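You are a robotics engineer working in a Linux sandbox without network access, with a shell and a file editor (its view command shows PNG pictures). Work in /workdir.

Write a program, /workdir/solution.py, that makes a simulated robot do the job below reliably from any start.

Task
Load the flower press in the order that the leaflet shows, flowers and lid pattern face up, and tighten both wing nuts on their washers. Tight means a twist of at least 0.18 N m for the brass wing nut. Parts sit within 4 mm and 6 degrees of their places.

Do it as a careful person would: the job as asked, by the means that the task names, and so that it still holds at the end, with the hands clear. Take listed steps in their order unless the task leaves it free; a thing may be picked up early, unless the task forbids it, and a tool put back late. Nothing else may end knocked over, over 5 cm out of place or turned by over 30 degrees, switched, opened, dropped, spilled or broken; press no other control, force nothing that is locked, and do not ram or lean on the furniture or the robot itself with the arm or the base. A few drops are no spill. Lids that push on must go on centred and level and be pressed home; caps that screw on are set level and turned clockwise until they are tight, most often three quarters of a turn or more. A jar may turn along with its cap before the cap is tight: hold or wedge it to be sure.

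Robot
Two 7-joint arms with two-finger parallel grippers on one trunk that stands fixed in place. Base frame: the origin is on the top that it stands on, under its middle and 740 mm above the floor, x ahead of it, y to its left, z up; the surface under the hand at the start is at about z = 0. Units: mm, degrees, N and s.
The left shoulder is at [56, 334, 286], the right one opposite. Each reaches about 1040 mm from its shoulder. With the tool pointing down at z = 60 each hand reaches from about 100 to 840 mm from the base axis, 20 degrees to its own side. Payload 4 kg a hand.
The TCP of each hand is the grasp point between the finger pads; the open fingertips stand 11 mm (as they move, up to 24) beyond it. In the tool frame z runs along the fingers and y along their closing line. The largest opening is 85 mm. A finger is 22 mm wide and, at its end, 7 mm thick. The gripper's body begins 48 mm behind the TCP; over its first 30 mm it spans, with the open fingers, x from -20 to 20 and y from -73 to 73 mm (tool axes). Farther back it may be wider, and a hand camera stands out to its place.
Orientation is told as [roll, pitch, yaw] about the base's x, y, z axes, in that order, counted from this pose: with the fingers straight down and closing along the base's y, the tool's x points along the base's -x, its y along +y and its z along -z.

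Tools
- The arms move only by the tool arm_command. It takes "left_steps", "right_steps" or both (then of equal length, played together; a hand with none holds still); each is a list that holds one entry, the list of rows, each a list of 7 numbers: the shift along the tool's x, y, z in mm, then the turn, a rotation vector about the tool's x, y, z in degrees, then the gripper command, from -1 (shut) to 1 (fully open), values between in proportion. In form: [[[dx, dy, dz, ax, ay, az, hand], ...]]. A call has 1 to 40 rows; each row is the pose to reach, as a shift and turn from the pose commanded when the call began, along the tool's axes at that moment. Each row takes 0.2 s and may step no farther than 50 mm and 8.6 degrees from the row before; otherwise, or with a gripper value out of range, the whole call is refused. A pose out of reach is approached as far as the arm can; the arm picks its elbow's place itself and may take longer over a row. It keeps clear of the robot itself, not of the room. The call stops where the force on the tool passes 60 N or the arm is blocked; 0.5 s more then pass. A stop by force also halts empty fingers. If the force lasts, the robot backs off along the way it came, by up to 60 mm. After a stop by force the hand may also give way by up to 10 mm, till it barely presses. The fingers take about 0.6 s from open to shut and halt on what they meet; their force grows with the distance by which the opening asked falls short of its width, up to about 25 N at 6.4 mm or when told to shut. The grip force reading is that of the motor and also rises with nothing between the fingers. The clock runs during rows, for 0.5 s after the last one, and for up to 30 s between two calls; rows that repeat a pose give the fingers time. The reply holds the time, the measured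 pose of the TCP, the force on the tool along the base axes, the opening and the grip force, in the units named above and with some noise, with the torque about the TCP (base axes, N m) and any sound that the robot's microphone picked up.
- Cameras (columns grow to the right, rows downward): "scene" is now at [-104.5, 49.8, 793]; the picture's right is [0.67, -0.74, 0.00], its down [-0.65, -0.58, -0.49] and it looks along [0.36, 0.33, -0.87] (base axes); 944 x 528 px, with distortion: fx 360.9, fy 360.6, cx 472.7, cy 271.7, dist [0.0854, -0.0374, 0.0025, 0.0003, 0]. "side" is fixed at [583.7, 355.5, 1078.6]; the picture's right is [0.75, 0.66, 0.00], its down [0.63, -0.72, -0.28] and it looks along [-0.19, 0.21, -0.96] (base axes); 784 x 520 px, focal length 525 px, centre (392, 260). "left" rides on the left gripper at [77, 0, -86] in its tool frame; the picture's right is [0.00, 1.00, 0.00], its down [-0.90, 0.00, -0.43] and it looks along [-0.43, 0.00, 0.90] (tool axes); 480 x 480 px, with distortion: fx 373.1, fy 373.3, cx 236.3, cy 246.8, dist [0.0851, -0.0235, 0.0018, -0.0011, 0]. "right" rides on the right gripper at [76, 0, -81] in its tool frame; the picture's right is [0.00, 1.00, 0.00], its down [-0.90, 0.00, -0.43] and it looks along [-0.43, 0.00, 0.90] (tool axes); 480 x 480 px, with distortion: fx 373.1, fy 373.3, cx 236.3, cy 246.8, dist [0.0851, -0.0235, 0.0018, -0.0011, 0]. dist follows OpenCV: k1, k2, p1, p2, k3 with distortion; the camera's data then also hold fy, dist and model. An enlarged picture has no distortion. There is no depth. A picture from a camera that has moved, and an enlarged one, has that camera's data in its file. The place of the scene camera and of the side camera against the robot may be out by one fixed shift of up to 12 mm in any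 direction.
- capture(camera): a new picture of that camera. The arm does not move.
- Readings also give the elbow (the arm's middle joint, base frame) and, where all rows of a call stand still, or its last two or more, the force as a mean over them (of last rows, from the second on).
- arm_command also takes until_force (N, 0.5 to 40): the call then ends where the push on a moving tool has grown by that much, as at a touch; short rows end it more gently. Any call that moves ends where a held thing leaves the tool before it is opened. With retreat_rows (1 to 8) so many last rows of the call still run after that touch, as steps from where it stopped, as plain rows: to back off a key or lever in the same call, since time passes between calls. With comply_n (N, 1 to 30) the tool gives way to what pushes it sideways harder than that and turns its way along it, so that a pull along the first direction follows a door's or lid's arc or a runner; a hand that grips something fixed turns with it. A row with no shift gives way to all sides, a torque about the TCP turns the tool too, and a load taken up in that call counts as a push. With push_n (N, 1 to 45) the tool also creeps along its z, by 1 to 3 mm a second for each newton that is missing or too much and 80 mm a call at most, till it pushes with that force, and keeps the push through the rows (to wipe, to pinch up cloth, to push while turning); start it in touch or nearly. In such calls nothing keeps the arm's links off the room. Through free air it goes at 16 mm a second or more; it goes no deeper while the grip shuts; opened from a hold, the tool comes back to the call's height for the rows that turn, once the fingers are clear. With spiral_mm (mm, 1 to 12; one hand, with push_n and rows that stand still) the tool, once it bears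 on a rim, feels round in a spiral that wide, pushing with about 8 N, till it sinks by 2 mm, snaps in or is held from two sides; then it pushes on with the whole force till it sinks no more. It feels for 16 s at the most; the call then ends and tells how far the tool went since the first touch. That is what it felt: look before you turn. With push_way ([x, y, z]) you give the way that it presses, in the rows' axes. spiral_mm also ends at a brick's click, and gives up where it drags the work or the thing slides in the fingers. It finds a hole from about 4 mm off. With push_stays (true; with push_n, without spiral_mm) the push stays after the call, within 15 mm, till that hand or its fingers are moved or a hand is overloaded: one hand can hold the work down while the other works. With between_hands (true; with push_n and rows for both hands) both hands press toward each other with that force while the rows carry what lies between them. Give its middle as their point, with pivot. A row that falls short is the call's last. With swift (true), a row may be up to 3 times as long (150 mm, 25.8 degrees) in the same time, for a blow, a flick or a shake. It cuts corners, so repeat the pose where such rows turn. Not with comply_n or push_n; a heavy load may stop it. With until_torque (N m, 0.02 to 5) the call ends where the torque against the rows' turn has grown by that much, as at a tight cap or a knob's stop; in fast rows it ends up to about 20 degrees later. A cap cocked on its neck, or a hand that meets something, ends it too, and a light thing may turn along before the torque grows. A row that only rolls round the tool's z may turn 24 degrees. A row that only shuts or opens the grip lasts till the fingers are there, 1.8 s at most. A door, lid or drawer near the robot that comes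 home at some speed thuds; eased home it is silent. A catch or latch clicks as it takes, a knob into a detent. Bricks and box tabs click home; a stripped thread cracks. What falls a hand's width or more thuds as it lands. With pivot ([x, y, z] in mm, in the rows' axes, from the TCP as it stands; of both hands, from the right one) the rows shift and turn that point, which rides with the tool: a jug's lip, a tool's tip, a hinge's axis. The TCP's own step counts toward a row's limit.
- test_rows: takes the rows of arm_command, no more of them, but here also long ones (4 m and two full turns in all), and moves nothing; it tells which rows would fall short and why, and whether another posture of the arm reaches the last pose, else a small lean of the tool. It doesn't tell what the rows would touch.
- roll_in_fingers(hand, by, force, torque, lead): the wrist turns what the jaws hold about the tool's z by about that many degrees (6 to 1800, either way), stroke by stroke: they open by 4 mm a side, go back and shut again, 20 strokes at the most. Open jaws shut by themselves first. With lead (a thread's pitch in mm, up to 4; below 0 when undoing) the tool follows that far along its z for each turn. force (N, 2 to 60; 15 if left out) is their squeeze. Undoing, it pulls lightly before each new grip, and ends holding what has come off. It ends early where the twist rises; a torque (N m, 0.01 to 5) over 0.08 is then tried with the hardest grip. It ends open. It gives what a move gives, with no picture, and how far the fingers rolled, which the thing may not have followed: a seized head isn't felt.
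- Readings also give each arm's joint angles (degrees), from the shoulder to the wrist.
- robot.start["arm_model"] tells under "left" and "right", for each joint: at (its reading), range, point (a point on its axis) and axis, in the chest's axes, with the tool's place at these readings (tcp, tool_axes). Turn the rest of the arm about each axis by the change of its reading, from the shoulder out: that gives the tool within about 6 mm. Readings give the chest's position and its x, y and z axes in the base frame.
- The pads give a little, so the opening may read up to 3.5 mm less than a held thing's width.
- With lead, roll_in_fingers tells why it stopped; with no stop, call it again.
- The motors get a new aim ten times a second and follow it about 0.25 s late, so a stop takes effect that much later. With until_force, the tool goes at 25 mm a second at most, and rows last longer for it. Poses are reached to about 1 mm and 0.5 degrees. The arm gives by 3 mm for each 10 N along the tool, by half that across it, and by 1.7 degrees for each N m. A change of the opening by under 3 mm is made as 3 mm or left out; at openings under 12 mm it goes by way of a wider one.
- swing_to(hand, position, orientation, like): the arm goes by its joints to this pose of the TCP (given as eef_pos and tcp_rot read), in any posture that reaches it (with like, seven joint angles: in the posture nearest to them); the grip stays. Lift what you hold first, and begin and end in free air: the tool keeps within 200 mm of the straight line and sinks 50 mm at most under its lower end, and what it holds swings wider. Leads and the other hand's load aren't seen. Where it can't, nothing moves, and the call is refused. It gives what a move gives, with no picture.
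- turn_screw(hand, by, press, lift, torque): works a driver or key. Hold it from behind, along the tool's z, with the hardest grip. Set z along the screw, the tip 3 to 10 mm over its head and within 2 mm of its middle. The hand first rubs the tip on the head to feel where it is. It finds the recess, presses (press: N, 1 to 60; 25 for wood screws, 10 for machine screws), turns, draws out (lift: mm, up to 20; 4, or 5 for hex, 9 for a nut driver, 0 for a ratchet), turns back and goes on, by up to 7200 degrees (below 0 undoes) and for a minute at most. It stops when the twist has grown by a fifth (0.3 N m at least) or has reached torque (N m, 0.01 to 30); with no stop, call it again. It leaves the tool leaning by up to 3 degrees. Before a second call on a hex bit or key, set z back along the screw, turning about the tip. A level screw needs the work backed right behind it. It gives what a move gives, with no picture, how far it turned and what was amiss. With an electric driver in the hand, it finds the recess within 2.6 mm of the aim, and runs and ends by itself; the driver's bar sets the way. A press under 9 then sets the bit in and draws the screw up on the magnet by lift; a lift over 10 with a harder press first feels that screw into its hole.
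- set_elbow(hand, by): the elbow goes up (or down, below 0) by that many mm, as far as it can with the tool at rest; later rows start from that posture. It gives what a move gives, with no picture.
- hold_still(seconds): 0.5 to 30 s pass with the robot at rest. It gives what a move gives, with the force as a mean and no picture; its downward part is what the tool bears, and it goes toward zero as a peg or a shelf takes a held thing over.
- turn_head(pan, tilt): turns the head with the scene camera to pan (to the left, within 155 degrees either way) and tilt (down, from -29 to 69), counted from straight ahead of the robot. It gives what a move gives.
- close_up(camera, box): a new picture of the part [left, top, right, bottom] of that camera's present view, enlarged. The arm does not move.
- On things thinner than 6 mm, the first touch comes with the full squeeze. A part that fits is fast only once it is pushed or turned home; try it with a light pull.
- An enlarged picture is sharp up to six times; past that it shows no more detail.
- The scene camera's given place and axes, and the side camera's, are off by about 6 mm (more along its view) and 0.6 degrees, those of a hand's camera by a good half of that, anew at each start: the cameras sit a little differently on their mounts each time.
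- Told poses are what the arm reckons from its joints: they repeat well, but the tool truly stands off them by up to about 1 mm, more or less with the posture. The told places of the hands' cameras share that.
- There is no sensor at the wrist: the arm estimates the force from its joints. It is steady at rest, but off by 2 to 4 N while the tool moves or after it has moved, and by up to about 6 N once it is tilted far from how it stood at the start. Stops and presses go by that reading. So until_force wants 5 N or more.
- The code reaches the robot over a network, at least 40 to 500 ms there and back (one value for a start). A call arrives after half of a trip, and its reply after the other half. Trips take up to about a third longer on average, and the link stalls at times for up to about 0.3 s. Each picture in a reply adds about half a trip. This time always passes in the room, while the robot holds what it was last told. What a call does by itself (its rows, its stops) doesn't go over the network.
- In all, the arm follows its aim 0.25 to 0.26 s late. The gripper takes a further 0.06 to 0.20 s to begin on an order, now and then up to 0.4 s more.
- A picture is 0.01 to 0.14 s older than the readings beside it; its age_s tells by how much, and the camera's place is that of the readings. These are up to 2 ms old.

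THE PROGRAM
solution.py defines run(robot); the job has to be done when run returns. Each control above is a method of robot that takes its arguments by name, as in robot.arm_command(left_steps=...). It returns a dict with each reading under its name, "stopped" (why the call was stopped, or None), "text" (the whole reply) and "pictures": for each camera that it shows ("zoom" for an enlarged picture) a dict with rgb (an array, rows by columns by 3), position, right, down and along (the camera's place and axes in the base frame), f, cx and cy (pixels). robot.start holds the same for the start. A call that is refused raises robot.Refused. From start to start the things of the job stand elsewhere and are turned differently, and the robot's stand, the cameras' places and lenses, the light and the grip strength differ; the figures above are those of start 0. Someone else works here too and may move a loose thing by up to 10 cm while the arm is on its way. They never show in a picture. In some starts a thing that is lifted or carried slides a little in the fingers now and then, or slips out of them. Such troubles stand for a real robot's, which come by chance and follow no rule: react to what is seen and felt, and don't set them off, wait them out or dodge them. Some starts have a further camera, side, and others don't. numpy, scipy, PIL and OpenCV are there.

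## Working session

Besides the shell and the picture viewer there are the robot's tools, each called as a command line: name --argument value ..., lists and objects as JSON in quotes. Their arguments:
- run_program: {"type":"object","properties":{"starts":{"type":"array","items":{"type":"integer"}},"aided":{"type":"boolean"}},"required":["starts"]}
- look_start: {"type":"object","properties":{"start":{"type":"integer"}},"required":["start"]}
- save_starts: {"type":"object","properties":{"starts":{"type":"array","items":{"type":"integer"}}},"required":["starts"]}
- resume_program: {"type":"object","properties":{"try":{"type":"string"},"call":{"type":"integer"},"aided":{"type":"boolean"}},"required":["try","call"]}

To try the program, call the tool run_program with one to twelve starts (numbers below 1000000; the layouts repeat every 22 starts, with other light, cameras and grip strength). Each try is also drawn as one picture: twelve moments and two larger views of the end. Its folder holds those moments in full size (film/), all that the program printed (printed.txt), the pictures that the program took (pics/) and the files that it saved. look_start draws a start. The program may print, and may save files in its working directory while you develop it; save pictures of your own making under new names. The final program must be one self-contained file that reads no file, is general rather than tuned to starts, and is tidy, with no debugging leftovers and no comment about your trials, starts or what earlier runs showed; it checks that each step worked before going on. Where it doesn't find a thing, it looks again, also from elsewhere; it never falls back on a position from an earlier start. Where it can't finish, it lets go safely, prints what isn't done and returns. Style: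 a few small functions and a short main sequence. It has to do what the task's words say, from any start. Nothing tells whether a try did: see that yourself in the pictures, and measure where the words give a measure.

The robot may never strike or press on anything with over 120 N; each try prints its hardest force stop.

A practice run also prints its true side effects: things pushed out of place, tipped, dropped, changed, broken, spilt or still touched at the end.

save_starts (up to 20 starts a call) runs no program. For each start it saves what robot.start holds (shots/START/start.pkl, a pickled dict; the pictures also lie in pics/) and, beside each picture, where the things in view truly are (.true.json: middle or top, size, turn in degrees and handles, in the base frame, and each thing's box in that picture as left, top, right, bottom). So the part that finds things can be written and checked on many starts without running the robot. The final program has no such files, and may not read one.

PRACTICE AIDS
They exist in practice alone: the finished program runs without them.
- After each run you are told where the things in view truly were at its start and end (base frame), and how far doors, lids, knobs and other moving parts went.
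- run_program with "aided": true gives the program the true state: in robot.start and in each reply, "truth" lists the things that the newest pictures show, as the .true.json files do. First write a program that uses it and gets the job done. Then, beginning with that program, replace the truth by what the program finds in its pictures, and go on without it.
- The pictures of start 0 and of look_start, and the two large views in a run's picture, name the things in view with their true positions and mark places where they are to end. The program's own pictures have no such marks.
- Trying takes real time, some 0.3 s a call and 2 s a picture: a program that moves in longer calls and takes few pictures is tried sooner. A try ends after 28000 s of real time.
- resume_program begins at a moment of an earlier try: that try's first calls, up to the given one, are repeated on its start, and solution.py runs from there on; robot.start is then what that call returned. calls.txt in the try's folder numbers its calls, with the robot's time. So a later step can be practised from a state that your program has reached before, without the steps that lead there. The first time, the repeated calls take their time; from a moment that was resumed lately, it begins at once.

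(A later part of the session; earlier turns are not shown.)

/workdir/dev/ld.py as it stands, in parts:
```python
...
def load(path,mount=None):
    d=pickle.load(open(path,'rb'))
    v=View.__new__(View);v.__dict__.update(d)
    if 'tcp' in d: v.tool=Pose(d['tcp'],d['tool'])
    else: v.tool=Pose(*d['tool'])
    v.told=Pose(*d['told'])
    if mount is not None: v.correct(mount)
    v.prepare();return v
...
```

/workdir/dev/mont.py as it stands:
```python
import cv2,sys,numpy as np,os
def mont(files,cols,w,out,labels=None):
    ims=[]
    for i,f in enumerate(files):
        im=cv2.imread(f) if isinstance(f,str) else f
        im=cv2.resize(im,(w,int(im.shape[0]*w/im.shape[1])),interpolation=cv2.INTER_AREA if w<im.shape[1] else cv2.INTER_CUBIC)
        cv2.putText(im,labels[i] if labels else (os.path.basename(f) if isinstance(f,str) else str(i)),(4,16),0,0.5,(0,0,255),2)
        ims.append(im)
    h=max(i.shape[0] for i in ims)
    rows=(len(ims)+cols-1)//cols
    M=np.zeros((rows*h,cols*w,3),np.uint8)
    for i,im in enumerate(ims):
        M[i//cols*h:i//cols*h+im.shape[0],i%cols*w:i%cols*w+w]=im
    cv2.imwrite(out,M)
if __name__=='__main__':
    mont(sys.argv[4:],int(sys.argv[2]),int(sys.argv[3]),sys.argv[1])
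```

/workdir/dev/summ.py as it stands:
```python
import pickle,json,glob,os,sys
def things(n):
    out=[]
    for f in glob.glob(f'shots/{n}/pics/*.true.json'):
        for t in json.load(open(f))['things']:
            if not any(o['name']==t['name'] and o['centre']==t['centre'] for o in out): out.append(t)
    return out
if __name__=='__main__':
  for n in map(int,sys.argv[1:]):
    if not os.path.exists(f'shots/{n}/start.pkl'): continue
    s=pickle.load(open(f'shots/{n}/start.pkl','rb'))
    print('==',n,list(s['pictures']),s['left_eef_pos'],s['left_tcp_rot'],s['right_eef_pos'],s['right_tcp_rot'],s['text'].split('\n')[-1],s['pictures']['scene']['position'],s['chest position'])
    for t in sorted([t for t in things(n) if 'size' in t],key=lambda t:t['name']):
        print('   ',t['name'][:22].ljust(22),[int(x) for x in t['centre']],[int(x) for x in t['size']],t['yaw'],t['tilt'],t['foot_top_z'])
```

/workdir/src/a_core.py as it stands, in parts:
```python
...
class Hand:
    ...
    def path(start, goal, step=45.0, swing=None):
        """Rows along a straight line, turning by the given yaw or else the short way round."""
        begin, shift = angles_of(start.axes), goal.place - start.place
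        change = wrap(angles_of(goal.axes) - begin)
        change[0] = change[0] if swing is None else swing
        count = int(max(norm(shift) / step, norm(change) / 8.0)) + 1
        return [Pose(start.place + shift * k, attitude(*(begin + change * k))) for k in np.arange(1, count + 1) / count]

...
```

```bash
cd /workdir; cat src/b_fit.py src/c_boards.py
```

```text
# Fitting shapes to pictures

class Shape:
    """What draws a thing's edges in a picture: closed lines, and the outlines of convex solids."""

    def __init__(self, lines=(), solids=(), pitch=1.0):
        self.lines, self.solids, self.pitch = list(lines), list(solids), pitch

    def edges(self, view, pose):
        """Points on the edges in the thing's own frame, and the edges' normals in the picture."""
        drawn = [view.project(pose.at(solid)).astype(np.float32) for solid in self.solids]
        orders = [cv2.convexHull(flat, returnPoints=False)[:, 0] for flat in drawn]
        points, normals = [], []
        for k, loop in enumerate([solid[order] for solid, order in zip(self.solids, orders)] + self.lines):
            loop = np.vstack([loop, loop[:1]])
            way = np.append(0, np.cumsum(norm(np.diff(loop, axis=0), axis=1)))
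            marks = np.arange(self.pitch / 2, way[-1] - 0.05, self.pitch)
            here, ahead = (np.stack([np.interp(marks + d, way, c) for c in loop.T], -1) for d in (0, 0.05))
            flat = view.project(pose.at(here))
            along = view.project(pose.at(ahead)) - flat
            keep = norm(along, axis=1) > 0.3 * np.percentile(norm(along, axis=1), 90) + 1e-9
            for j, order in enumerate(orders):
                if j != k < len(orders):
                    keep &= np.array([cv2.pointPolygonTest(drawn[j][order], tuple(p), False) < 0 for p in flat], bool)
            points.append(here[keep])
            normals.append(along[keep, ::-1] * [1, -1] / norm(along[keep], axis=1)[:, None])
        return np.vstack(points), np.vstack(normals)


def nearest_edges(view, flat, normals, reach):
    """How far along each normal the best colour edge lies (pixels), how strong it is, and whether it shows."""
    steps = np.arange(-np.ceil(reach) - 3, np.ceil(reach) + 3.1, 0.5)
    lines = flat[:, None] + normals[:, None] * steps[:, None]
    beside = normals[:, None, ::-1] * [1, -1]
    colours = sum(view.pixels(lines + beside * k) for k in (-1, 0, 1)) / 3
    slope = norm(ndimage.gaussian_filter1d(colours, 1.6, axis=1, order=1), axis=2) * 2
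    peaks = (slope >= np.roll(slope, 1, 1)) & (slope >= np.roll(slope, -1, 1)) & (np.abs(steps) <= reach)
    best = np.clip(np.argmax(peaks * np.sqrt(slope) * (1 - 0.5 * (steps / (reach + 1)) ** 2), axis=1), 1, len(steps) - 2)
    low, top, high = (slope[np.arange(len(flat)), best + k] for k in (-1, 0, 1))
    shift = steps[best] + 0.25 * np.clip((high - low) / np.maximum(2 * top - low - high, 1e-6), -1, 1)
    return shift, top * peaks.any(1), view.sees(lines[:, [3, len(steps) // 2, -4]]).all(1)


def refine(views, shape, pose, freedom, reach=4.0, tolerance=0.35):
    """Fit a pose to the pictures' edges; freedom is the spread of its three shifts and three turns in its own axes."""
    freedom = np.array(freedom, float)
    free = np.flatnonzero(freedom)

    def moved(values):
        change = np.zeros(6)
        change[free] = values * freedom[free]
        return pose @ Pose(change[:3], turn(change[3:]))

    def misfit(values):
        now = moved(values)
        return np.concatenate([((view.project(now.at(points)) - goal) * normals).sum(1)
                               for view, points, goal, normals in matches] + [values])

    values = np.zeros(len(free))
    for span in (reach, reach, reach / 2, reach / 4, 0, 0):
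        now, matches, hits, total = moved(values), [], [], 1
        for view in views:
            scale = view.focal[0] / norm(now.place - view.eye)
            points, normals = shape.edges(view, now)
            flat = view.project(now.at(points))
            shift, strength, shows = nearest_edges(view, flat, normals, max(span * scale, 2 * tolerance * scale, 2.0))
            good, unit = shows & (strength > 2.5), max(max(tolerance, span / 3) * scale, 0.7)
            matches.append((view, points[good], (flat + normals * shift[:, None])[good], normals[good] / unit))
            hits.append((good & (np.abs(shift) < unit))[shows])
            total += len(points)
        values = optimize.least_squares(misfit, values, loss='cauchy', f_scale=0.6, max_nfev=8).x
    hits, result = np.concatenate(hits), moved(values)
    result.support, result.seen = hits.sum() / max(len(hits), 8), len(hits) / total
    return result


def seek(view, shape, poses, radius, grain):
    """Where the picture's edges match the shape in one of these poses, shifted level by up to a radius; the best first."""
    centre = poses[0].place
    size = int(max(norm(part, axis=1).max() for part in shape.lines + shape.solids) * 1.3 / grain) + 2
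    x, y, colours, shows = view.plan(Pose(centre), [(round(radius / grain) + size) * grain] * 2, grain)
    smooth = cv2.GaussianBlur(np.sqrt(colours), (0, 0), 0.8)
    slopes = (cv2.Sobel(smooth, cv2.CV_32F, 1, 0) + 1j * cv2.Sobel(smooth, cv2.CV_32F, 0, 1)) / 8
    field = (slopes ** 2).sum(2) / ((np.abs(slopes) ** 2).sum(2) + 0.012) * ndimage.binary_erosion(shows, iterations=2)
    stretch = view.project(centre + np.eye(3)[:2]) - view.project(centre)
    scores = []
    for pose in poses:
        points, normals = shape.edges(view, pose)
        cells = (view.project(pose.at(points)) - view.project(centre)) @ np.linalg.inv(stretch) / grain
        kernel = np.zeros((2 * size + 1, 2 * size + 1), complex)
        np.add.at(kernel, tuple(np.clip(cells.round().astype(int) + size, 0, 2 * size).T[::-1]),
                  np.exp(2j * np.angle(normals @ stretch.T @ [1, 1j])) / len(points))
        scores.append(cv2.filter2D(field.real, -1, kernel.real) + cv2.filter2D(field.imag, -1, kernel.imag))
    best, which = np.max(scores, 0) * (np.hypot(x, y) <= radius), np.argmax(scores, 0)
    peaks = sorted(map(tuple, np.argwhere((best == ndimage.maximum_filter(best, size // 2 + 1)) & (best > 0.15))), key=lambda at: -best[at])
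    return [Pose(poses[which[at]].place + [x[at], y[at], 0], poses[which[at]].axes, best[at]) for at in peaks[:12]]


def locate(view, shape, poses, radius, grain, freedom, count=2):
    """Search round these poses and fit the best matches; the support is zero where there is none."""
    fits = [refine([view], shape, pose, freedom, 5 * grain, grain) for pose in seek(view, shape, poses, radius, grain)[:count]]
    return max(fits + [Pose(poses[0].place, poses[0].axes)], key=lambda pose: pose.support * min(pose.seen + 0.4, 1))


# The base and the layers

def rounded(length, width, radius=4.0):
    """The outline of a board's top face."""
    arc = ring(radius, count=12)
    signs = [(1, 1), (-1, 1), (-1, -1), (1, -1)]
    return np.vstack([arc[np.arange(3 * k, 3 * k + 4) % 12] + [x * (length / 2 - radius), y * (width / 2 - radius), 0]
                      for k, (x, y) in enumerate(signs)])


LENGTH, WIDTH, HOLE, RACK, BASE, BOLT_TOP = 176.0, 54.0, 73.0, 12.0, 16.0, 65.0
THICKNESS = {'card': 4.5, 'daisy': 3.0, 'fern': 3.0, 'viola': 3.0, 'lid': 10.0}
LEAFLET_ORDER = ['card', 'daisy', 'card', 'fern', 'card', 'viola', 'card', 'lid']
BOARD = Shape([rounded(LENGTH, WIDTH)], pitch=2.0)
LAYER = Shape([rounded(LENGTH, WIDTH), ring(4, (HOLE, 0, 0)), ring(4, (-HOLE, 0, 0))], pitch=1.0)


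def bolt(height):
    """What stands out of a bolt, down to this far under its flat tip."""
    return Shape([ring(2)], [np.vstack([ring(3, UP * -height), ring(3, UP * -1), ring(2)])], pitch=0.3)


BOLT_END = bolt(3)


def find_rectangles(view, height, length=LENGTH, width=WIDTH, grain=2.0):
    """Level rectangles of this size in the picture, the best first."""
    ray = view.axes @ [0, -0.1, 1]
    centre = view.eye + ray * (height - view.eye[2]) / ray[2]
    half = min(0.95 * norm(centre - view.eye), 440)
    _, _, colours, shows = view.plan(Pose(centre), (half, half), grain / 2)
    size = (len(shows) // 2, len(shows) // 2)
    colours = cv2.resize(np.sqrt(colours), size, interpolation=cv2.INTER_AREA)
    shows = cv2.erode(cv2.resize(shows.astype(np.float32), size), np.ones((3, 3)))
    slopes = [cv2.Sobel(colours, cv2.CV_32F, *order) / 8 for order in ((1, 0), (0, 1))]
    long, short = round(length / grain / 2), round(width / grain / 2)
    best, best_yaw = np.zeros(size, np.float32), np.zeros(size, np.float32)
    for yaw in np.arange(0, 180, 2.5):
        cos, sin = np.float32(np.cos(np.radians(yaw))), np.float32(np.sin(np.radians(yaw)))
        along, across = (norm(slopes[0] * a + slopes[1] * b, axis=2) for a, b in ((cos, sin), (-sin, cos)))
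        twist = cv2.getRotationMatrix2D((size[0] / 2, size[0] / 2), yaw, 1)
        sides = []
        for edge, window, offset, axis in ((across - 2 * along, (2 * long - 4, 1), short, 0),
                                           (along - 2 * across, (1, 2 * short - 4), long, 1)):
            edge = cv2.warpAffine(np.clip(edge / 0.25, 0, 1) * shows, twist, size)
            edge = cv2.blur(edge, window, borderType=cv2.BORDER_CONSTANT)
            sides += [np.roll(edge, offset, axis), np.roll(edge, -offset, axis)]
        score = np.sqrt(sides[0] * sides[1] + 1e-6) * (0.2 + 0.4 * (sides[2] + sides[3]))
        score = cv2.warpAffine(score, twist, size, flags=cv2.WARP_INVERSE_MAP | cv2.INTER_LINEAR)
        best_yaw[score > best] = yaw
        best = np.maximum(best, score)
    peaks = np.argwhere((best == ndimage.maximum_filter(best, int(40 / grain))) & (best > 0.3))
    peaks = sorted(peaks, key=lambda peak: -best[tuple(peak)])[:14]
    return [Pose(centre + [(col + 0.25) * grain - half, (row + 0.25) * grain - half, 0], spin(best_yaw[row, col]))
            for row, col in peaks]


def kind_of(view, pose):
    """Which layer lies at this pose, told by its colour and its picture."""
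    x, y, colours, shows = view.plan(pose, (86, 24))
    logs = np.log(colours + 8)
    border, middle = shows & ((np.abs(y) > 21) | (np.abs(x) > 80)), shows & (np.abs(x) < 50) & (np.abs(y) < 12)
    if middle.sum() < 1500 or border.sum() < 300:
        return None
    ground = np.median(logs[border], axis=0)
    red, green, blue = (logs[middle] - ground).T
    if np.percentile(blue - green, 80) > 0.25:
        return 'viola'
    if ground[2] - ground[0] > -0.33 and np.percentile(green - (red + blue) / 2, 80) > 0.12:
        return 'fern'
    if ground[2] - ground[0] > -0.33:
        return 'daisy' if np.percentile(red - blue, 80) > 0.06 else None
    return 'lid' if np.median([darkness(view, pose, along, 6, 13.5) for along in (-27, 0, 27)]) > 0.2 else 'card'


def darkness(view, pose, along, inner, outer):
    """How much darker a board is on a small circle than on a larger one round it."""
    rings = [np.log(view.pixels(view.project(pose.at(ring(radius, (along, 0, 0))))) + 8) for radius in (outer, inner)]
    return np.median(rings[0].mean(1)) - np.median(rings[1].mean(1))


def has_holes(view, pose):
    return min(darkness(view, pose, along, 1.5, 8) for along in (-HOLE, HOLE)) > 0.4


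def boards_in(view, height):
    """The boards that lie at about this height in a picture."""
    rough = [refine([view], BOARD, pose, (6, 6, 6, 0, 0, 4), 5, 1.2) for pose in find_rectangles(view, height)]
    fitted = [refine([view], BOARD, pose, (2, 2, 3, 2, 2, 1), 3, 0.8) for pose in rough if pose.support > 0.6]
    return [pose for pose in fitted if pose.support > 0.86 and pose.seen > 0.8 and pose.tilt < 20]


def bolt_tip(hand, view, guess, radius=6.0):
    """The flat tip of a bolt near this pose, found in an enlarged picture."""
    close = hand.enlarge(view, guess.place, radius + 10)
    tip = locate(close, BOLT_END, [guess], radius, 0.15, (0.5, 0.5, 0, 0, 0, 0))
    if tip.support < 0.7:
        save(close, 'tipbad', guess=(guess.place, guess.axes))
    return tip


def bolts_in(hand, view, guess):
    """The press as its two bolts show it, their known spacing giving the height; None if they are not there."""
    tips = [bolt_tip(hand, view, guess @ Pose([x, 0, BOLT_TOP])) for x in (-HOLE, HOLE)]
    line = tips[1].place - tips[0].place
    middle = view.eye + (tips[0].place + line / 2 - view.eye) * 2 * HOLE / norm(line)
    press = Pose(middle - UP * BOLT_TOP, spin(bearing(line)))
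    log('bolts', ps(press), [round(tip.support, 2) for tip in tips], round(norm(line), 2))
    return press if min(tip.support for tip in tips) > 0.6 and abs(norm(line) - 2 * HOLE) < 5 else None
```

```bash
cd /workdir; cat src/d_bench.py src/e_layers.py src/f_small.py dev/dbg.py dev/main1.py dev/ld.py dev/lay.sh
```

```text
class Bench:
    """What is known of the work, and the looks that keep it up to date."""

    def __init__(self, hand):
        self.hand, self.press, self.top = hand, None, BASE
        self.layers, self.stacks = [], []
        self.held, self.load, self.way_back = None, None, None

    def take(self, held, load, way_back):
        """Note what the fingers hold: its pose in the tool frame, its corners, and where it can be put down."""
        self.held, self.load, self.way_back = held, load, way_back

    def release(self, gap):
        self.hand.grip(gap)
        self.held = None

    def look(self):
        view = self.hand.look()
        if self.held:
            view.hide((view.tool @ self.held).at(self.load))
        return view

    def look_at(self, point, distance):
        """Look down at a point with as little turning of the hand as the arm's reach allows."""
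        hand, yaw = self.hand, angles_of(self.hand.aim.axes)[0]
        turns = sorted(((k, lean) for k in range(-180, 180, 20) for lean in (10, 0, 22, -12, 35)),
                       key=lambda turn: abs(turn[0]) + 5 * abs(turn[1] - 8))
        goal = hand.easiest(hand.stance(point, attitude(yaw + k, lean), distance) for k, lean in turns)
        hand.unfold(goal) if distance > 400 else hand.travel(goal)
        return self.look()

    def take_in(self, view):
        """Note the loose layers that a picture shows, and the boards that may be the press."""
        for pose in boards_in(view, BASE) + (boards_in(view, self.top) if self.top > BASE + 10 else []):
            self.layers = [(kind, known) for kind, known in self.layers if known.gap_to(pose) > 25]
            shaft = bolt(BOLT_TOP - self.top)
            shafts = np.mean([refine([view], shaft, pose @ Pose([x, 0, BOLT_TOP - self.top]), (1, 1, 0, 0, 0, 0), 1.5, 0.7).support
                              for x in (-HOLE, HOLE)])
            holed = has_holes(view, pose)
            log('  board', kind_of(view, pose), ps(pose), round(shafts, 2), holed)
            if holed and not (self.press and self.press.gap_to(pose) < 4):
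                self.layers.append((kind_of(view, pose), pose))
            if abs(pose.place[2] - self.top) < 15 and shafts > (0.65 if holed else 0.4):
                self.stacks.append(Pose([*pose.place[:2], 0], spin(pose.yaw), shafts))

    def survey(self, found, near=None):
        """Look over the arm's side of the table, first round a likely place, until the thing is found."""
        hand = self.hand
        spots = [hand.shoulder * [1, 1, 0] + spin(hand.sign * angle) @ [radius, 0, 15]
                 for angle, radius in ((25, 520), (55, 300), (-5, 520), (45, 680), (80, 450), (15, 720), (20, 280))]
        for spot, distance in ([] if near is None else [(near, 340)]) + [(spot, 480) for spot in spots]:
            view = self.look_at(spot, distance)
            self.take_in(view)
            if found(view):
                return
        raise Trouble('not all that is needed can be seen')

    def measure_press(self, guess):
        """Look at the bolts from above, or past both sides of a held layer; tell the picture if they are there."""
        hand, crosswise = self.hand, self.held is not None and np.ptp(self.load) > 100
        yaw = round(wrap(angles_of(hand.aim.axes)[0] - guess.yaw) / 180) * 180 + 90 * crosswise
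        back = Pose([-30, 0, -80] if crosswise else [0, 0, -100])
        hand.travel(hand.easiest(guess @ Pose(UP * BOLT_TOP, attitude(yaw + flip)) @ back for flip in (0, 180)))
        view = self.look()
        press = bolts_in(hand, view, guess)
        if press:
            self.press = press
            self.layers = [(kind, known) for kind, known in self.layers if known.gap_to(press) > 4]
            return view
        return None

    def find_press(self):
        """Measure the press where it was, or search for it; tell the last picture of it."""
        views = [self.press and self.measure_press(self.press)]

        def found(_):
            while self.stacks and not views[-1]:
                self.stacks.sort(key=lambda pose: pose.support)
                views.append(self.measure_press(self.stacks.pop()))
            return views[-1]

        if not views[-1]:
            self.stacks = []
            self.survey(found, self.press and self.press.place)
        return views[-1]

    def calibrate(self):
        """Find how the camera sits on its mount by looking at the bolts from several sides."""
        hand, views, goals = self.hand, [], []
        stances = [self.press @ Pose(UP * BOLT_TOP, attitude(yaw, lean)) @ Pose([0, 0, -back]) for yaw, lean, back in
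                   ((0, 0, 50), (0, -15, 130), (90, 20, 110), (180, 0, 50), (180, 15, 130), (270, -10, 110))]
        ends = block([-HOLE, HOLE], [0], [BOLT_TOP])
        for stance in sorted((pose for pose in stances if hand.ease(pose) > 0), key=lambda pose: hand.wrist_angles(pose)[1]):
            hand.travel(stance)
            view = hand.look()
            board = refine([view], BOARD, self.press + UP * self.top, (8, 8, 6, 0, 0, 3), 10, 0.8)
            press = bolts_in(hand, view, board + UP * -self.top)
            if press:
                views.append(view)
                goals.append(view.project(press.at(ends)))
        expect(len(views) > 3, 'the press is not where it was')

        def misfit(values):
            points = Pose([*values[6:8], 0], spin(values[8])).at(ends)
            for view in views:
                view.correct(values[:6])
            errors = [(view.project(points) - goal).ravel() * 2 for view, goal in zip(views, goals)]
            return np.concatenate(errors + [values[:6] / [3, 3, 3, 0.5, 0.5, 0.5]])

        fit = optimize.least_squares(misfit, [*hand.mount, *self.press.place[:2], self.press.yaw], loss='soft_l1')
        log('mount', fit.x, 'misfit', np.abs(fit.fun).mean(), np.abs(fit.fun).max(), len(views))
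        expect(np.abs(fit.fun).max() < 6, 'the press has moved between the looks')
        hand.mount = fit.x[:6]


# Loading the layers

def edge_grip(layer, thickness, lean, flip):
    """The tool's pose that holds a layer by the middle of its long edges."""
    dip = thickness + 1.5 - 6 * abs(np.sin(np.radians(lean)))
    return layer @ Pose([0, 0, -dip], attitude(flip, lean)) @ Pose([0, 0, -finger_length(WIDTH)])


def easiest_grip(bench, layer, thickness):
    """How well the arm can take a layer and bring it to the press, and with which lean and from which end."""
    hand, seat = bench.hand, bench.press + UP * (bench.top + thickness)

    def ease(pose, lean, flip):
        grip = edge_grip(pose, thickness, lean, flip)
        return min(hand.ease(grip), hand.ease(grip.lifted_to(105)))

    return max((min(ease(layer, lean, flip), max(ease(seat, lean, 0), ease(seat, lean, 180)), 16.0)
                - abs(lean) / 10 + ease(layer, lean, flip) / 1000, lean, flip) for lean in range(-36, 37, 6) for flip in (0, 180))


def find_layer(bench, kind):
    """Hover over a loose layer of this kind; tell its pose and the pose that grips it."""
    hand, thickness, last = bench.hand, THICKNESS[kind], None
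    for _ in range(5):
        if kind not in dict(bench.layers):
            bench.survey(lambda _: kind in dict(bench.layers), last and last.place)
        last = max((pose for k, pose in bench.layers if k == kind), key=lambda pose: easiest_grip(bench, pose, thickness))
        bench.layers = [(k, known) for k, known in bench.layers if known is not last]
        _, lean, flip = easiest_grip(bench, last, thickness)
        hand.travel(edge_grip(last, thickness, lean, flip) @ Pose([0, 0, -110]))
        view = hand.look()
        pose = refine([view], LAYER, last, (8, 8, 6, 0, 0, 4), 9)
        pose = refine([view], LAYER, pose, (2, 2, 3, 2, 2, 1), 2, 0.5)
        log('layer', kind, ps(pose), kind_of(view, pose), lean, flip)
        if pose.support > 0.75 and kind_of(view, pose) == kind and has_holes(view, pose):
            pose = pose if pose.tilt > 2 else Pose(pose.place, spin(pose.yaw))
            return pose, edge_grip(pose, thickness, lean, flip)
        bench.take_in(view)
    raise Trouble(f'no {kind} layer is to be found')


def check_layer(bench):
    """Measure how the layer sits in the fingers; tell the picture."""
    view = bench.hand.look()
    expect(abs(bench.hand.gap - WIDTH) < 4, 'the layer is not in the fingers')
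    for slide, pitch in ((slide, pitch) for slide in (0, 10, -10) for pitch in (0, 6, -6, 14, -14, 24, -24)):
        pose = refine([view], LAYER, view.tool @ bench.held @ Pose([slide, 0, 0], turn([0, pitch, 0])), (6, 1, 3, 1, 4, 1), 7)
        pose = refine([view], LAYER, pose, (1, 1, 1, 1, 1, 1), 1.5)
        log('held', ps(view.tool.inverse() @ pose @ Pose([0, 0, 0], DOWNWARD))[:-11], round(pose.support, 2), round(pose.seen, 2), bench.hand.gap)
        if pose.support > 0.75:
            bench.held = view.tool.inverse() @ pose
            return view
    save(view, 'heldbad')
    raise Trouble('the layer sits badly in the fingers')


def pick_layer(bench, kind):
    """Take a layer up by its long edges."""
    hand = bench.hand
    hand.grip(72)
    layer, grip = find_layer(bench, kind)
    hand.move(grip @ Pose([0, 0, -22]), rest=0)
    expect(not hand.feel(grip), 'the fingers met something beside the layer')
    hand.grip(WIDTH - 6)
    say(hand, 'gripped')
    bench.take(grip.inverse() @ layer, block([-90, 90], [-29, 29], [0, -THICKNESS[kind]]), grip + UP * 2)
    hand.move(grip + UP * 12, step=6)
    check_layer(bench)


def thread_layer(bench, kind):
    """Lower the held layer over both bolts and let it go on the stack."""
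    hand, thickness = bench.hand, THICKNESS[kind]

    def tool_at(height, flip):
        return bench.press @ Pose([0, 0, height + thickness], spin(flip)) @ bench.held.inverse()

    flip = max((0, 180), key=lambda flip: min(hand.ease(tool_at(z, flip)) for z in (bench.top, BOLT_TOP + 15)))
    hover = tool_at(BOLT_TOP + 15, flip)
    hand.travel(hover, hover.place[2])
    check_layer(bench)
    hand.sink(tool_at(BOLT_TOP + 2, flip))
    touched = hand.feel(hand.trimmed(tool_at(BOLT_TOP - thickness - 7, flip)))
    say(hand, 'entered')
    view = check_layer(bench)
    layer = view.tool @ bench.held
    holes = layer.at(block([-HOLE, HOLE], [0], [-thickness]))
    log('through', ps(bench.press.inverse() @ layer)[:-11])
    expect(not touched and holes[:, 2].max() < bench.press.place[2] + BOLT_TOP - 2.5, 'the layer caught on a bolt')
    near = min((bench.press @ Pose([x, 0, BOLT_TOP]) for x in (-HOLE, HOLE)), key=lambda tip: -tip.place @ view.tool.axes[:, 0])
    tip = bolt_tip(hand, view, near, 3.0)
    log('tip', (tip.place - near.place) @ bench.press.axes, round(tip.support, 2))
    expect(tip.support > 0.6, 'the bolts have not come through the layer')
    fingertips = bench.held.inverse().at(block([-11, 11], [0], [finger_length(WIDTH)]))
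    hand.feel(hand.trimmed(tool_at(bench.top + 0.7 - min(fingertips[:, 2].min() + thickness, 0), flip)))
    say(hand, 'down')
    bench.release(72)


def layer_is_on(bench, kind):
    """Whether a layer of this kind lies face up on the stack, over both bolts."""
    view = bench.find_press()
    seat = bench.press + UP * (bench.top + THICKNESS[kind])
    board = refine([view], BOARD, seat, (1, 1, 0, 0, 0, 1), 2.5, 1.0)
    off = seat.inverse() @ board
    log('ON?', kind, kind_of(view, board), ps(off), round(board.support, 2))
    return board.support > 0.8 and kind_of(view, board) == kind and norm(off.place[:2]) < 3


def load_layer(bench, kind):
    pick_layer(bench, kind)
    thread_layer(bench, kind)
    expect(layer_is_on(bench, kind), 'not on')
    bench.top += THICKNESS[kind]


# The washers and the wing nuts

WASHER_RADIUS, WASHER_THICKNESS, RIB = 10.0, 1.6, 15.0
WASHER = Shape([ring(WASHER_RADIUS, count=36), ring(3.3)], pitch=0.5)
WING = [(4.5, 1.7), (12.1, 4.5), (16.55, 10), (17, 15), (15, 18), (10.9, 18), (4.5, 9)]
NUT = Shape(solids=[np.vstack([ring(6.8), ring(5.7, UP * 10)])]
            + [np.array([(side * x, y, z) for x, z in WING for y in (-1.7, 1.7)]) for side in (1, -1)], pitch=0.5)


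def ground_point(view, pixel, height):
    """Where the ray through a pixel meets a level plane."""
    ray = view.axes @ np.append((np.array(pixel) - view.centre) / view.focal, 1)
    return view.eye + ray * (height - view.eye[2]) / ray[2]


def brass_spots(view):
    """The middles of nut-sized patches of brass colour, the largest first, taken to lie on the table."""
    centre = ground_point(view, (240, 200), 7)
    x, y, colours, shows = view.plan(Pose(centre), [min(norm(centre - view.eye), 400)] * 2)
    red, green, blue = np.moveaxis(np.log(colours + 6), -1, 0)
    brass = shows & (green - blue > 0.5) & (green - blue > 1.2 * (red - green))
    labels, _ = ndimage.label(ndimage.binary_dilation(brass, iterations=4))
    sizes = np.bincount(labels[brass], minlength=1)
    return [centre + [x[labels == k].mean(), y[labels == k].mean(), 0] for k in np.argsort(-sizes) if 12 < sizes[k] < 900][:8]


def nut_in(view, point, radius=14.0):
    """The wing nut near this point, lying or standing; its pose is that of its seating face."""
    middle = Pose(UP * 9)
    lying = [Pose(point, spin(yaw) @ turn([95, 0, 0])) @ middle.inverse() for yaw in range(0, 360, 12)]
    standing = [Pose(point, spin(yaw)) @ middle.inverse() for yaw in range(0, 180, 12)]
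    rough = seek(view, NUT, lying, radius + 9, 0.5)[:2] + seek(view, NUT, standing, radius, 0.5)[:1]
    fits = [refine([view], NUT, pose, (3, 3, 3, 6, 6, 6), 2.5, 0.4) for pose in rough]
    best = max(fits + [Pose(point)], key=lambda pose: pose.support * pose.seen)
    return refine([view], NUT, best, (2, 2, 2, 6, 6, 6), 0.8, 0.25) if best.support else best


def washer_in(view, point, radius=8.0):
    """The steel washer near this point; its pose is that of its top face."""
    pose = locate(view, WASHER, [Pose(point)], radius, 0.4, (2, 2, 6, 0, 0, 0))
    pose = refine([view], WASHER, pose, (1, 1, 6, 0, 0, 0), 0.8, 0.2) if pose.support else pose
    face = np.log(np.median(view.pixels(view.project(pose.at(ring(6.5)))), axis=0) + 8)
    pose.support *= np.ptp(face) < 0.4
    return pose


import pickle as _pk
np.set_printoptions(precision=2,suppress=True,linewidth=200)
_N=[0]
def save(view,name,**extra):
    _N[0]+=1
    d={k:v for k,v in view.__dict__.items() if k not in('colour','clear')}
    d.update(tool=(view.tool.place,view.tool.axes),told=(view.told.place,view.told.axes),**extra)
    _pk.dump(d,open(f'v{_N[0]:03d}_{name}.pkl','wb'))
LOG=open('log.txt','w')
def log(*a):
    print(*a,file=LOG,flush=True)
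def ps(p): return f'{p.place} ypr{angles_of(p.axes@DOWNWARD)} s{p.support:.2f}/{p.seen:.2f}'
def say(h,tag):
    log(f"{h.reply['time']:.0f}s",tag,h.now.place,angles_of(h.now.axes).round(1),'err',h.now.place-h.aim.place,'gap',h.gap,'F',h.force,'T',h.torque,'q',h.joints.round().astype(int),(h.reply['stopped'] or '')[:100])
def run(robot):
    hand=Hand(robot,'left' if robot.start['pictures']['scene']['along'][1]>0 else 'right')
    bench=Bench(hand)
    bench.survey(lambda _: bench.stacks and len(bench.layers)>=8)
    bench.press=max(bench.stacks,key=lambda p:p.support)
    bench.calibrate()
    bench.find_press()
    for kind in LEAFLET_ORDER:
        load_layer(bench,kind)
    say(hand,'end')
import sys,glob,pickle,numpy as np,cv2,os,time
sys.path.insert(0,'/workdir/dev')
from mont import mont
np.set_printoptions(precision=2,suppress=True,linewidth=200)
for _f in sorted(glob.glob('/workdir/src/*.py')): exec(compile(open(_f).read(),_f,'exec'))
def log(*a): print(*a)
def load(path,mount=None):
    d=pickle.load(open(path,'rb'))
    v=View.__new__(View);v.__dict__.update(d)
    if 'tcp' in d: v.tool=Pose(d['tcp'],d['tool'])
    else: v.tool=Pose(*d['tool'])
    v.told=Pose(*d['told'])
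    if mount is not None: v.correct(mount)
    v.prepare();return v
def bgr(v): return np.ascontiguousarray(v.rgb[:,:,::-1])
def draw(v,shape,pose,im=None,col=(0,255,0),up=1):
    if im is None:
        im=bgr(v);im[v.clear==0]=im[v.clear==0]//4*3+np.array([0,0,40],np.uint8)
        im=cv2.resize(im,None,fx=up,fy=up,interpolation=cv2.INTER_CUBIC)
    if pose is not None:
        pts,_=shape.edges(v,pose)
        for u in ((v.project(pose.at(pts))+.5)*up-.5).round().astype(int):
            if 0<=u[0]<im.shape[1] and 0<=u[1]<im.shape[0]: im[u[1],u[0]]=col
    return im
def ps(p): return f'{p.place} ypr{angles_of(p.axes@DOWNWARD)} s{p.support:.2f}/{p.seen:.2f}'
for d in "$@"; do echo "== $d"; grep -E '^(mount|ON|tip|through|layer)' $d/log.txt | cut -c1-130 | awk '/^layer/{printf "%s %s %s | ", $2,$(NF-1),$NF; next} /^through/{$1="";printf "%s | ",$0; next} /^tip/{printf "%s | ",$0; next} /^ON/{print $3,$NF;next} {print}' | tr -s ' '; done
```

```bash
cd /workdir; python dev/summ.py 0; ls runs/014_start0 | head -30; tail -12 runs/014_start0/calls.txt | cut -c1-200; python dev/summ.py 9 | tail -14
```

```text
== 0 ['scene', 'right', 'left', 'side'] [167.9, 662.6, 351.1] [0.0, 0.0, 0.0] [375.1, 31.7, 300.9] [0.0, 0.0, -0.1] head pan, tilt: [41.9, 60.7] [-104.5   49.8  793. ] [0.1, -0.1, 286.0]
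    blue daisy blotter     [179, 503, 14] [176, 54, 3] 175.0 0 [12.0, 15.0]
    brass wing nut         [350, 379, 6] [34, 13, 18] -67.0 95 [-2.0, 13.0]
    brass wing nut         [342, 650, 6] [34, 13, 18] 93.0 95 [-2.0, 13.0]
    corrugated card layer  [643, 649, 14] [176, 54, 4] -176.0 0 [12.0, 17.0]
    corrugated card layer  [185, 586, 14] [176, 54, 4] 175.0 0 [12.0, 17.0]
    corrugated card layer  [653, 483, 14] [176, 54, 4] -176.0 0 [12.0, 17.0]
    corrugated card layer  [172, 421, 14] [176, 54, 4] 175.0 0 [12.0, 17.0]
    cream fern blotter     [648, 566, 14] [176, 54, 3] -176.0 0 [12.0, 15.0]
    flower press base      [422, 599, 33] [176, 54, 65] 111.0 0 [0.0, 65.0]
    flower press leaflet   [451, 209, 133] [420, 193, 265] 173.0 0 [0.0, 265.0]
    pink viola blotter     [192, 669, 14] [176, 54, 3] 175.0 0 [12.0, 15.0]
    ribbed drying rack     [182, 545, 6] [114, 312, 12] 175.0 0 [0.0, 12.0]
    steel washer           [457, 402, 16] [20, 19, 2] 170.0 0 [15.0, 17.0]
    steel washer           [408, 411, 16] [20, 19, 2] 170.0 0 [15.0, 17.0]
    white tray             [580, -35, 12] [200, 150, 24] 0.0 0 [0.0, 24.0]
    wooden press lid       [658, 400, 17] [176, 54, 10] -176.0 0 [12.0, 22.0]
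calls.txt
film
film.png
log.txt
pics
printed.txt
solution.py
202 258.0 s arm_command
203 259.2 s arm_command
204 260.4 s arm_command
205 262.2 s arm_command
206 262.3 s capture
207 262.6 s close_up
208 263.6 s arm_command
209 264.6 s arm_command
210 266.4 s arm_command
211 266.5 s capture
212 266.7 s close_up
213 266.9 s close_up
== 9 ['scene', 'right', 'left', 'side'] [458.4, -35.2, 260.8] [0.0, 0.0, 0.0] [210.6, -781.3, 260.6] [-0.1, 0.1, 0.0] head pan, tilt: [-46.8, 41.4] [-93.2 -71.1 822.3] [0.1, 0.1, 285.8]
    blue daisy blotter     [536, -344, 14] [176, 54, 3] 89.0 0 [12.0, 15.0]
    brass wing nut         [456, -644, 17] [34, 13, 18] 95.0 0 [8.0, 26.0]
    brass wing nut         [762, -382, 6] [34, 13, 18] 18.0 95 [-2.0, 13.0]
    corrugated card layer  [709, -804, 14] [176, 54, 4] 92.0 0 [12.0, 17.0]
    corrugated card layer  [619, -345, 14] [176, 54, 4] 89.0 0 [12.0, 17.0]
    corrugated card layer  [543, -810, 14] [176, 54, 4] 92.0 0 [12.0, 17.0]
    corrugated card layer  [453, -342, 14] [176, 54, 4] 89.0 0 [12.0, 17.0]
    cream fern blotter     [626, -807, 14] [176, 54, 3] 92.0 0 [12.0, 15.0]
    flower press base      [585, -569, 33] [176, 54, 65] 52.0 0 [0.0, 65.0]
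    pink viola blotter     [702, -346, 14] [176, 54, 3] 89.0 0 [12.0, 15.0]
    steel washer           [452, -597, 16] [20, 19, 2] 95.0 0 [15.0, 17.0]
    steel washer           [447, -547, 16] [20, 19, 2] 95.0 0 [15.0, 17.0]
    wooden press lid       [460, -813, 17] [176, 54, 10] 92.0 0 [12.0, 22.0]
```

View /workdir/start0/pics/000_side.png

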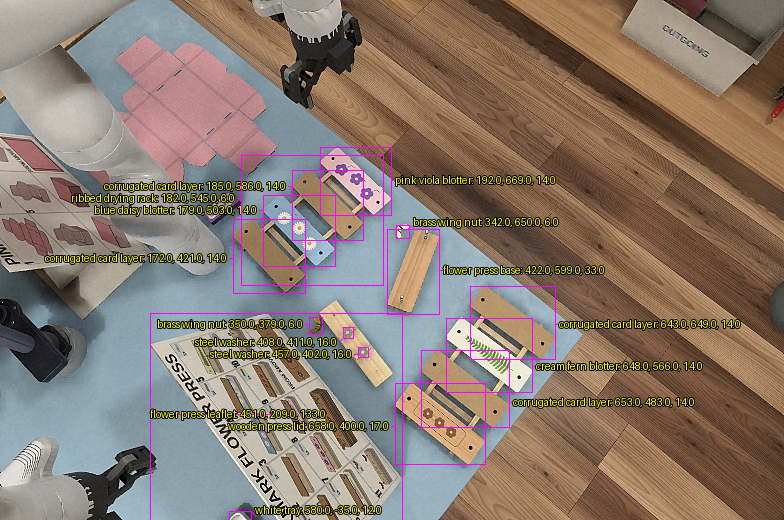

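```bash
cd /workdir
cat dev/summ.py; python - <<'EOF'
import json,glob,numpy as np
seen=set()
for n in sorted(int(p.split('/')[1]) for p in glob.glob('shots/*')):
    if n%22 in seen: continue
    seen.add(n%22)
    T={}
    for f in glob.glob(f'shots/{n}/**/*.true.json',recursive=True):
        d=json.load(open(f))
        d=d if isinstance(d,list) else d.get('things',d)
        for t in d: T[json.dumps([t.get('name'),t.get('middle',t.get('top'))])]=t
    if n==0: print(list(T.values())[0])
    break
EOF
```

```text
import pickle,json,glob,os,sys
def things(n):
    out=[]
    for f in glob.glob(f'shots/{n}/pics/*.true.json'):
        for t in json.load(open(f))['things']:
            if not any(o['name']==t['name'] and o['centre']==t['centre'] for o in out): out.append(t)
    return out
if __name__=='__main__':
  for n in map(int,sys.argv[1:]):
    if not os.path.exists(f'shots/{n}/start.pkl'): continue
    s=pickle.load(open(f'shots/{n}/start.pkl','rb'))
    print('==',n,list(s['pictures']),s['left_eef_pos'],s['left_tcp_rot'],s['right_eef_pos'],s['right_tcp_rot'],s['text'].split('\n')[-1],s['pictures']['scene']['position'],s['chest position'])
    for t in sorted([t for t in things(n) if 'size' in t],key=lambda t:t['name']):
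        print('   ',t['name'][:22].ljust(22),[int(x) for x in t['centre']],[int(x) for x in t['size']],t['yaw'],t['tilt'],t['foot_top_z'])
{'name': 'flower press base', 'centre': [422.0, 599.0, 33.0], 'size': [176.0, 54.0, 65.0], 'yaw': 111.0, 'tilt': 0, 'foot_top_z': [0.0, 65.0], 'box': [124, 292, 254, 373]}
```

```bash
cd /workdir; python - <<'EOF'
import sys,glob,numpy as np
sys.path.insert(0,'dev')
from summ import things
L={}
for n in sorted(int(p.split('/')[1]) for p in glob.glob('shots/*')):
    L.setdefault(n%22,[]).extend(t for t in things(n) if 'size' in t)
for k,T in sorted(L.items()):
    b=[t for t in T if t['name']=='flower press base']
    if not b: print(k,'none');continue
    b=b[0];c=np.array(b['centre'][:2])
    out={}
    for t in T:
        if t['foot_top_z'][1]>40 and t['name']!='flower press base':
            a=np.radians(t['yaw']);R=np.array([[np.cos(a),-np.sin(a)],[np.sin(a),np.cos(a)]])
            l=(c-t['centre'][:2])@R;h=np.array(t['size'][:2])/2
            p=np.clip(l,-h,h);d=R@(p-l)
            if np.hypot(*d)<420: out[t['name'][-12:]]=(int(np.hypot(*d)),int(np.degrees(np.arctan2(d[1],d[0]))),int(t['foot_top_z'][1]))
    print(k,c.astype(int),int(b['yaw']),out)
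EOF
python dev/mont.py view/a.png 4 480 $(for n in 0 1 2 3 5 6 7 8 9 10 11 38; do ls shots/$n/pics/*scene.png; done)
```

```text
0 [422 599] 111 {'ress leaflet': (286, -97, 265)}
1 [450 607] -128 {'ress leaflet': (266, -87, 265)}
2 [419 581] -179 {'ress leaflet': (269, -86, 265)}
3 [432 474] -175 {'ress leaflet': (147, -95, 265)}
4 [413 488] 177 {'ress leaflet': (135, -90, 265)}
5 [420 508] -180 {'ress leaflet': (210, -80, 265)}
6 [407 576] 26 {'ress leaflet': (263, -87, 265)}
7 [421 593] 125 {'ress leaflet': (272, -102, 265)}
8 [406 486] 174 {'ress leaflet': (143, -94, 265)}
9 [ 585 -569] 52 {}
10 [415 494] 169 {'ress leaflet': (170, -85, 265)}
11 [500 537] 86 {'ress leaflet': (191, -91, 265)}
12 [412 608] -82 {'ress leaflet': (301, -93, 265)}
13 [403 606] 44 {'ress leaflet': (277, -88, 265)}
14 [423 484] -179 {'ress leaflet': (157, -78, 265)}
15 [ 610 -615] -3 {}
16 [ 569 -561] 79 {'ress leaflet': (191, 174, 265)}
17 [445 499] -158 {'ress leaflet': (157, -87, 265)}
18 [420 508] 180 {'ress leaflet': (195, -97, 265)}
19 [422 491] 167 {'ress leaflet': (178, -97, 265)}
20 [430 541] -60 {'ress leaflet': (228, -90, 265)}
21 [417 620] 15 {'ress leaflet': (296, -97, 265)}
```

View /workdir/view/a.png

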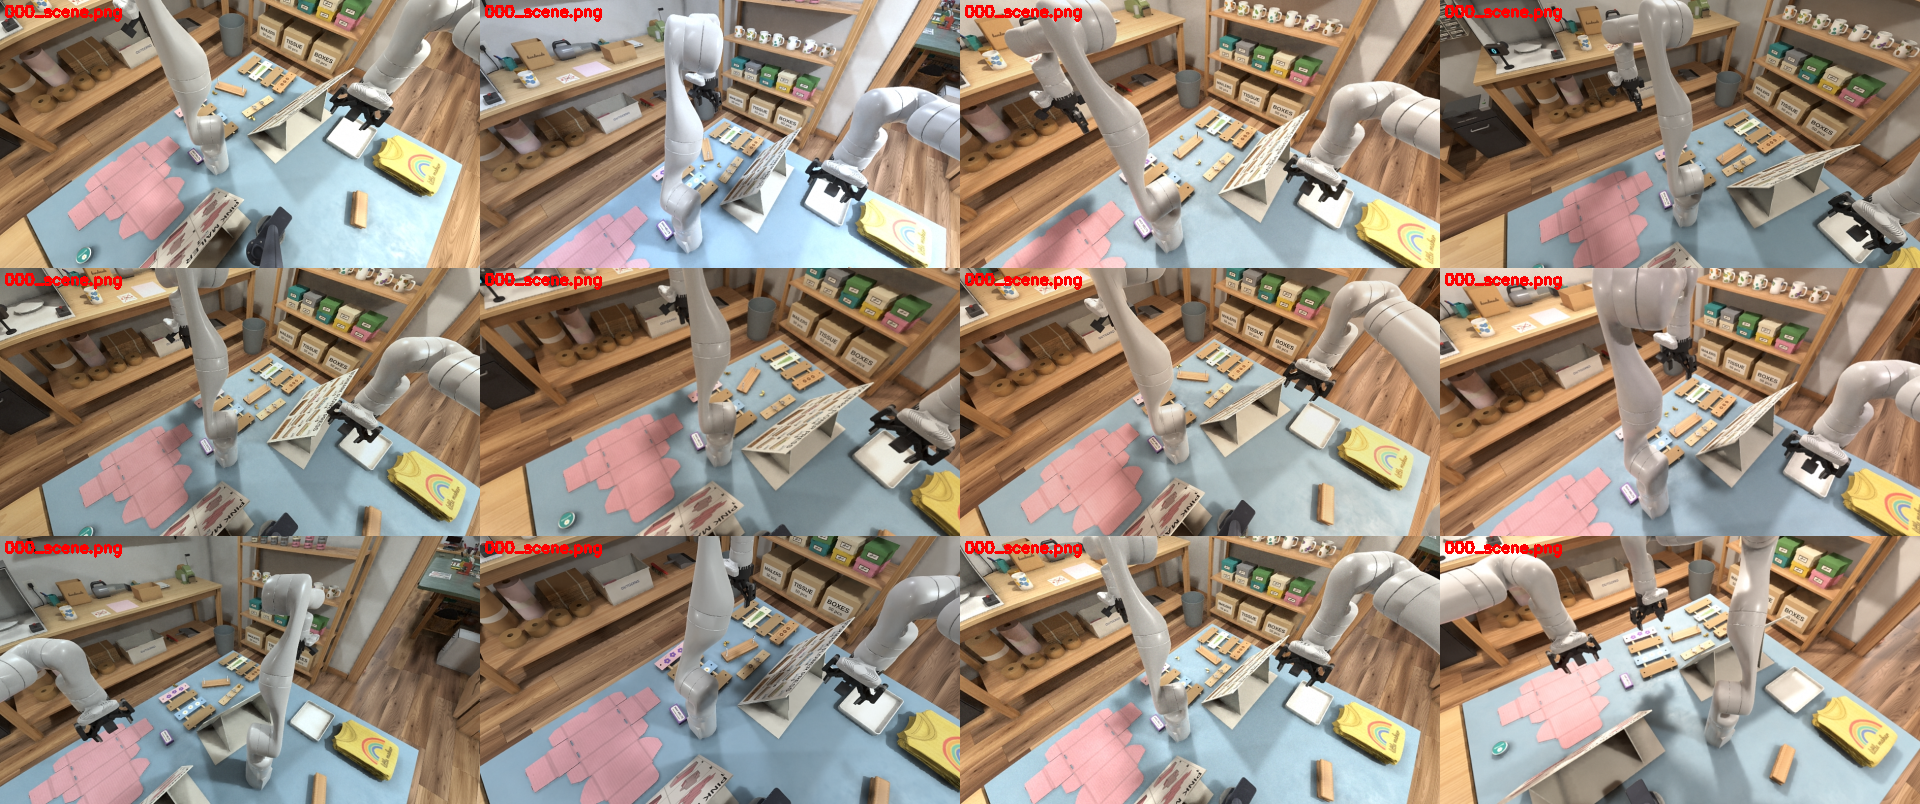

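```bash
cd /workdir; python - <<'EOF'
import sys,glob,numpy as np,cv2
sys.path.insert(0,'dev')
from summ import things
L={}
for n in sorted(int(p.split('/')[1]) for p in glob.glob('shots/*')):
    L.setdefault(n%22,[]).extend(t for t in things(n) if 'size' in t)
def R(a): a=np.radians(a);return np.array([[np.cos(a),-np.sin(a)],[np.sin(a),np.cos(a)]])
def dist(p,b):
    l=(p-b['centre'][:2])@R(b['yaw']);h=np.array(b['size'][:2])/2
    return np.linalg.norm(np.maximum(np.abs(l)-h,0),axis=-1)
for k,T in sorted(L.items()):
    b=[t for t in T if t['name']=='flower press base'][0]
    N=[];W=[]
    for t in T:
        for name,S in (('brass wing nut',N),('steel washer',W)):
            if t['name']==name and all(np.hypot(*np.subtract(t['centre'][:2],o['centre'][:2]))>10 for o in S): S.append(t)
    s=''
    for t in N:
        g=np.array([[x,y] for x in np.linspace(-56,56,20) for y in (-19,0,19)])@R(t['yaw']).T+t['centre'][:2]
        s+=f" | nut {np.array(t['centre']).astype(int)} y{t['yaw']:.0f} t{t['tilt']} d{dist(np.array(t['centre'][:2]),b):.0f} link{dist(g,b).min():.0f}"
    w=[f"{dist(np.array(t['centre'][:2]),b):.0f}" for t in W]
    print(k,s,w)
EOF
```

```text
0  | nut [350 379   6] y-67 t95 d150 link108 | nut [342 650   6] y93 t95 d29 link5 ['109', '98']
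1  | nut [341 537   6] y-7 t95 d38 link0 | nut [408 474   6] y55 t95 d48 link0 ['119', '118']
2  | nut [443 655   6] y61 t95 d47 link0 | nut [377 474   6] y-173 t95 d79 link55 ['167', '166']
3  | nut [339 628   6] y121 t95 d135 link76 | nut [406 374   8] y-178 t79 d70 link48 ['46', '42']
4  | nut [383 628   6] y-39 t95 d111 link63 | nut [449 575   6] y103 t95 d62 link3 ['44', '46']
5  | nut [473 619   6] y143 t95 d84 link35 | nut [355 448   6] y60 t95 d33 link0 ['97', '96']
6  | nut [346 681   6] y143 t95 d94 link36 | nut [408 471   6] y-153 t95 d68 link48 ['171', '151']
7  | nut [402 453   6] y165 t95 d71 link44 | nut [427 713   6] y-13 t95 d47 link20 ['104', '117']
8  | nut [395 611   6] y37 t95 d96 link44 | nut [452 606   6] y98 t95 d97 link38 ['52', '53']
9  | nut [ 456 -644   17] y95 t0 d58 link36 | nut [ 762 -382    6] y18 t95 d168 link111 ['63', '95']
10  | nut [423 641   6] y143 t95 d119 link77 | nut [399 569   6] y12 t95 d44 link4 ['63', '77']
11  | nut [407 463   6] y-128 t95 d61 link14 | nut [358 660   6] y-89 t95 d126 link99 ['57', '88']
12  | nut [357 458   6] y0 t95 d72 link40 | nut [442 466   6] y-162 t95 d57 link34 ['129', '124']
13  | nut [475 491   6] y-55 t95 d106 link47 | nut [517 559   6] y90 t95 d86 link33 ['168', '143']
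14  | nut [488 594   6] y0 t95 d82 link62 | nut [401 596   6] y95 t95 d85 link28 ['55', '54']
15  | nut [ 677 -532    6] y-134 t95 d59 link5 | nut [ 574 -520    6] y-143 t95 d66 link15 ['97', '91']
16  | nut [ 670 -513    6] y55 t95 d63 link23 | nut [ 498 -651    6] y90 t95 d29 link9 ['96', '104']
17  | nut [449 594   6] y101 t95 d60 link1 | nut [507 628   6] y-73 t95 d72 link15 ['63', '44']
18  | nut [473 447   6] y149 t95 d34 link0 | nut [471 595   6] y-68 t95 d60 link1 ['102', '100']
19  | nut [371 636   6] y81 t95 d103 link47 | nut [416 571   6] y5 t95 d50 link14 ['55', '66']
20  | nut [401 673   6] y-141 t95 d43 link13 | nut [531 617   6] y-96 t95 d98 link50 ['71', '93']
21  | nut [492 515   6] y-116 t95 d94 link39 | nut [341 541   6] y-160 t95 d30 link6 ['202', '184']
```

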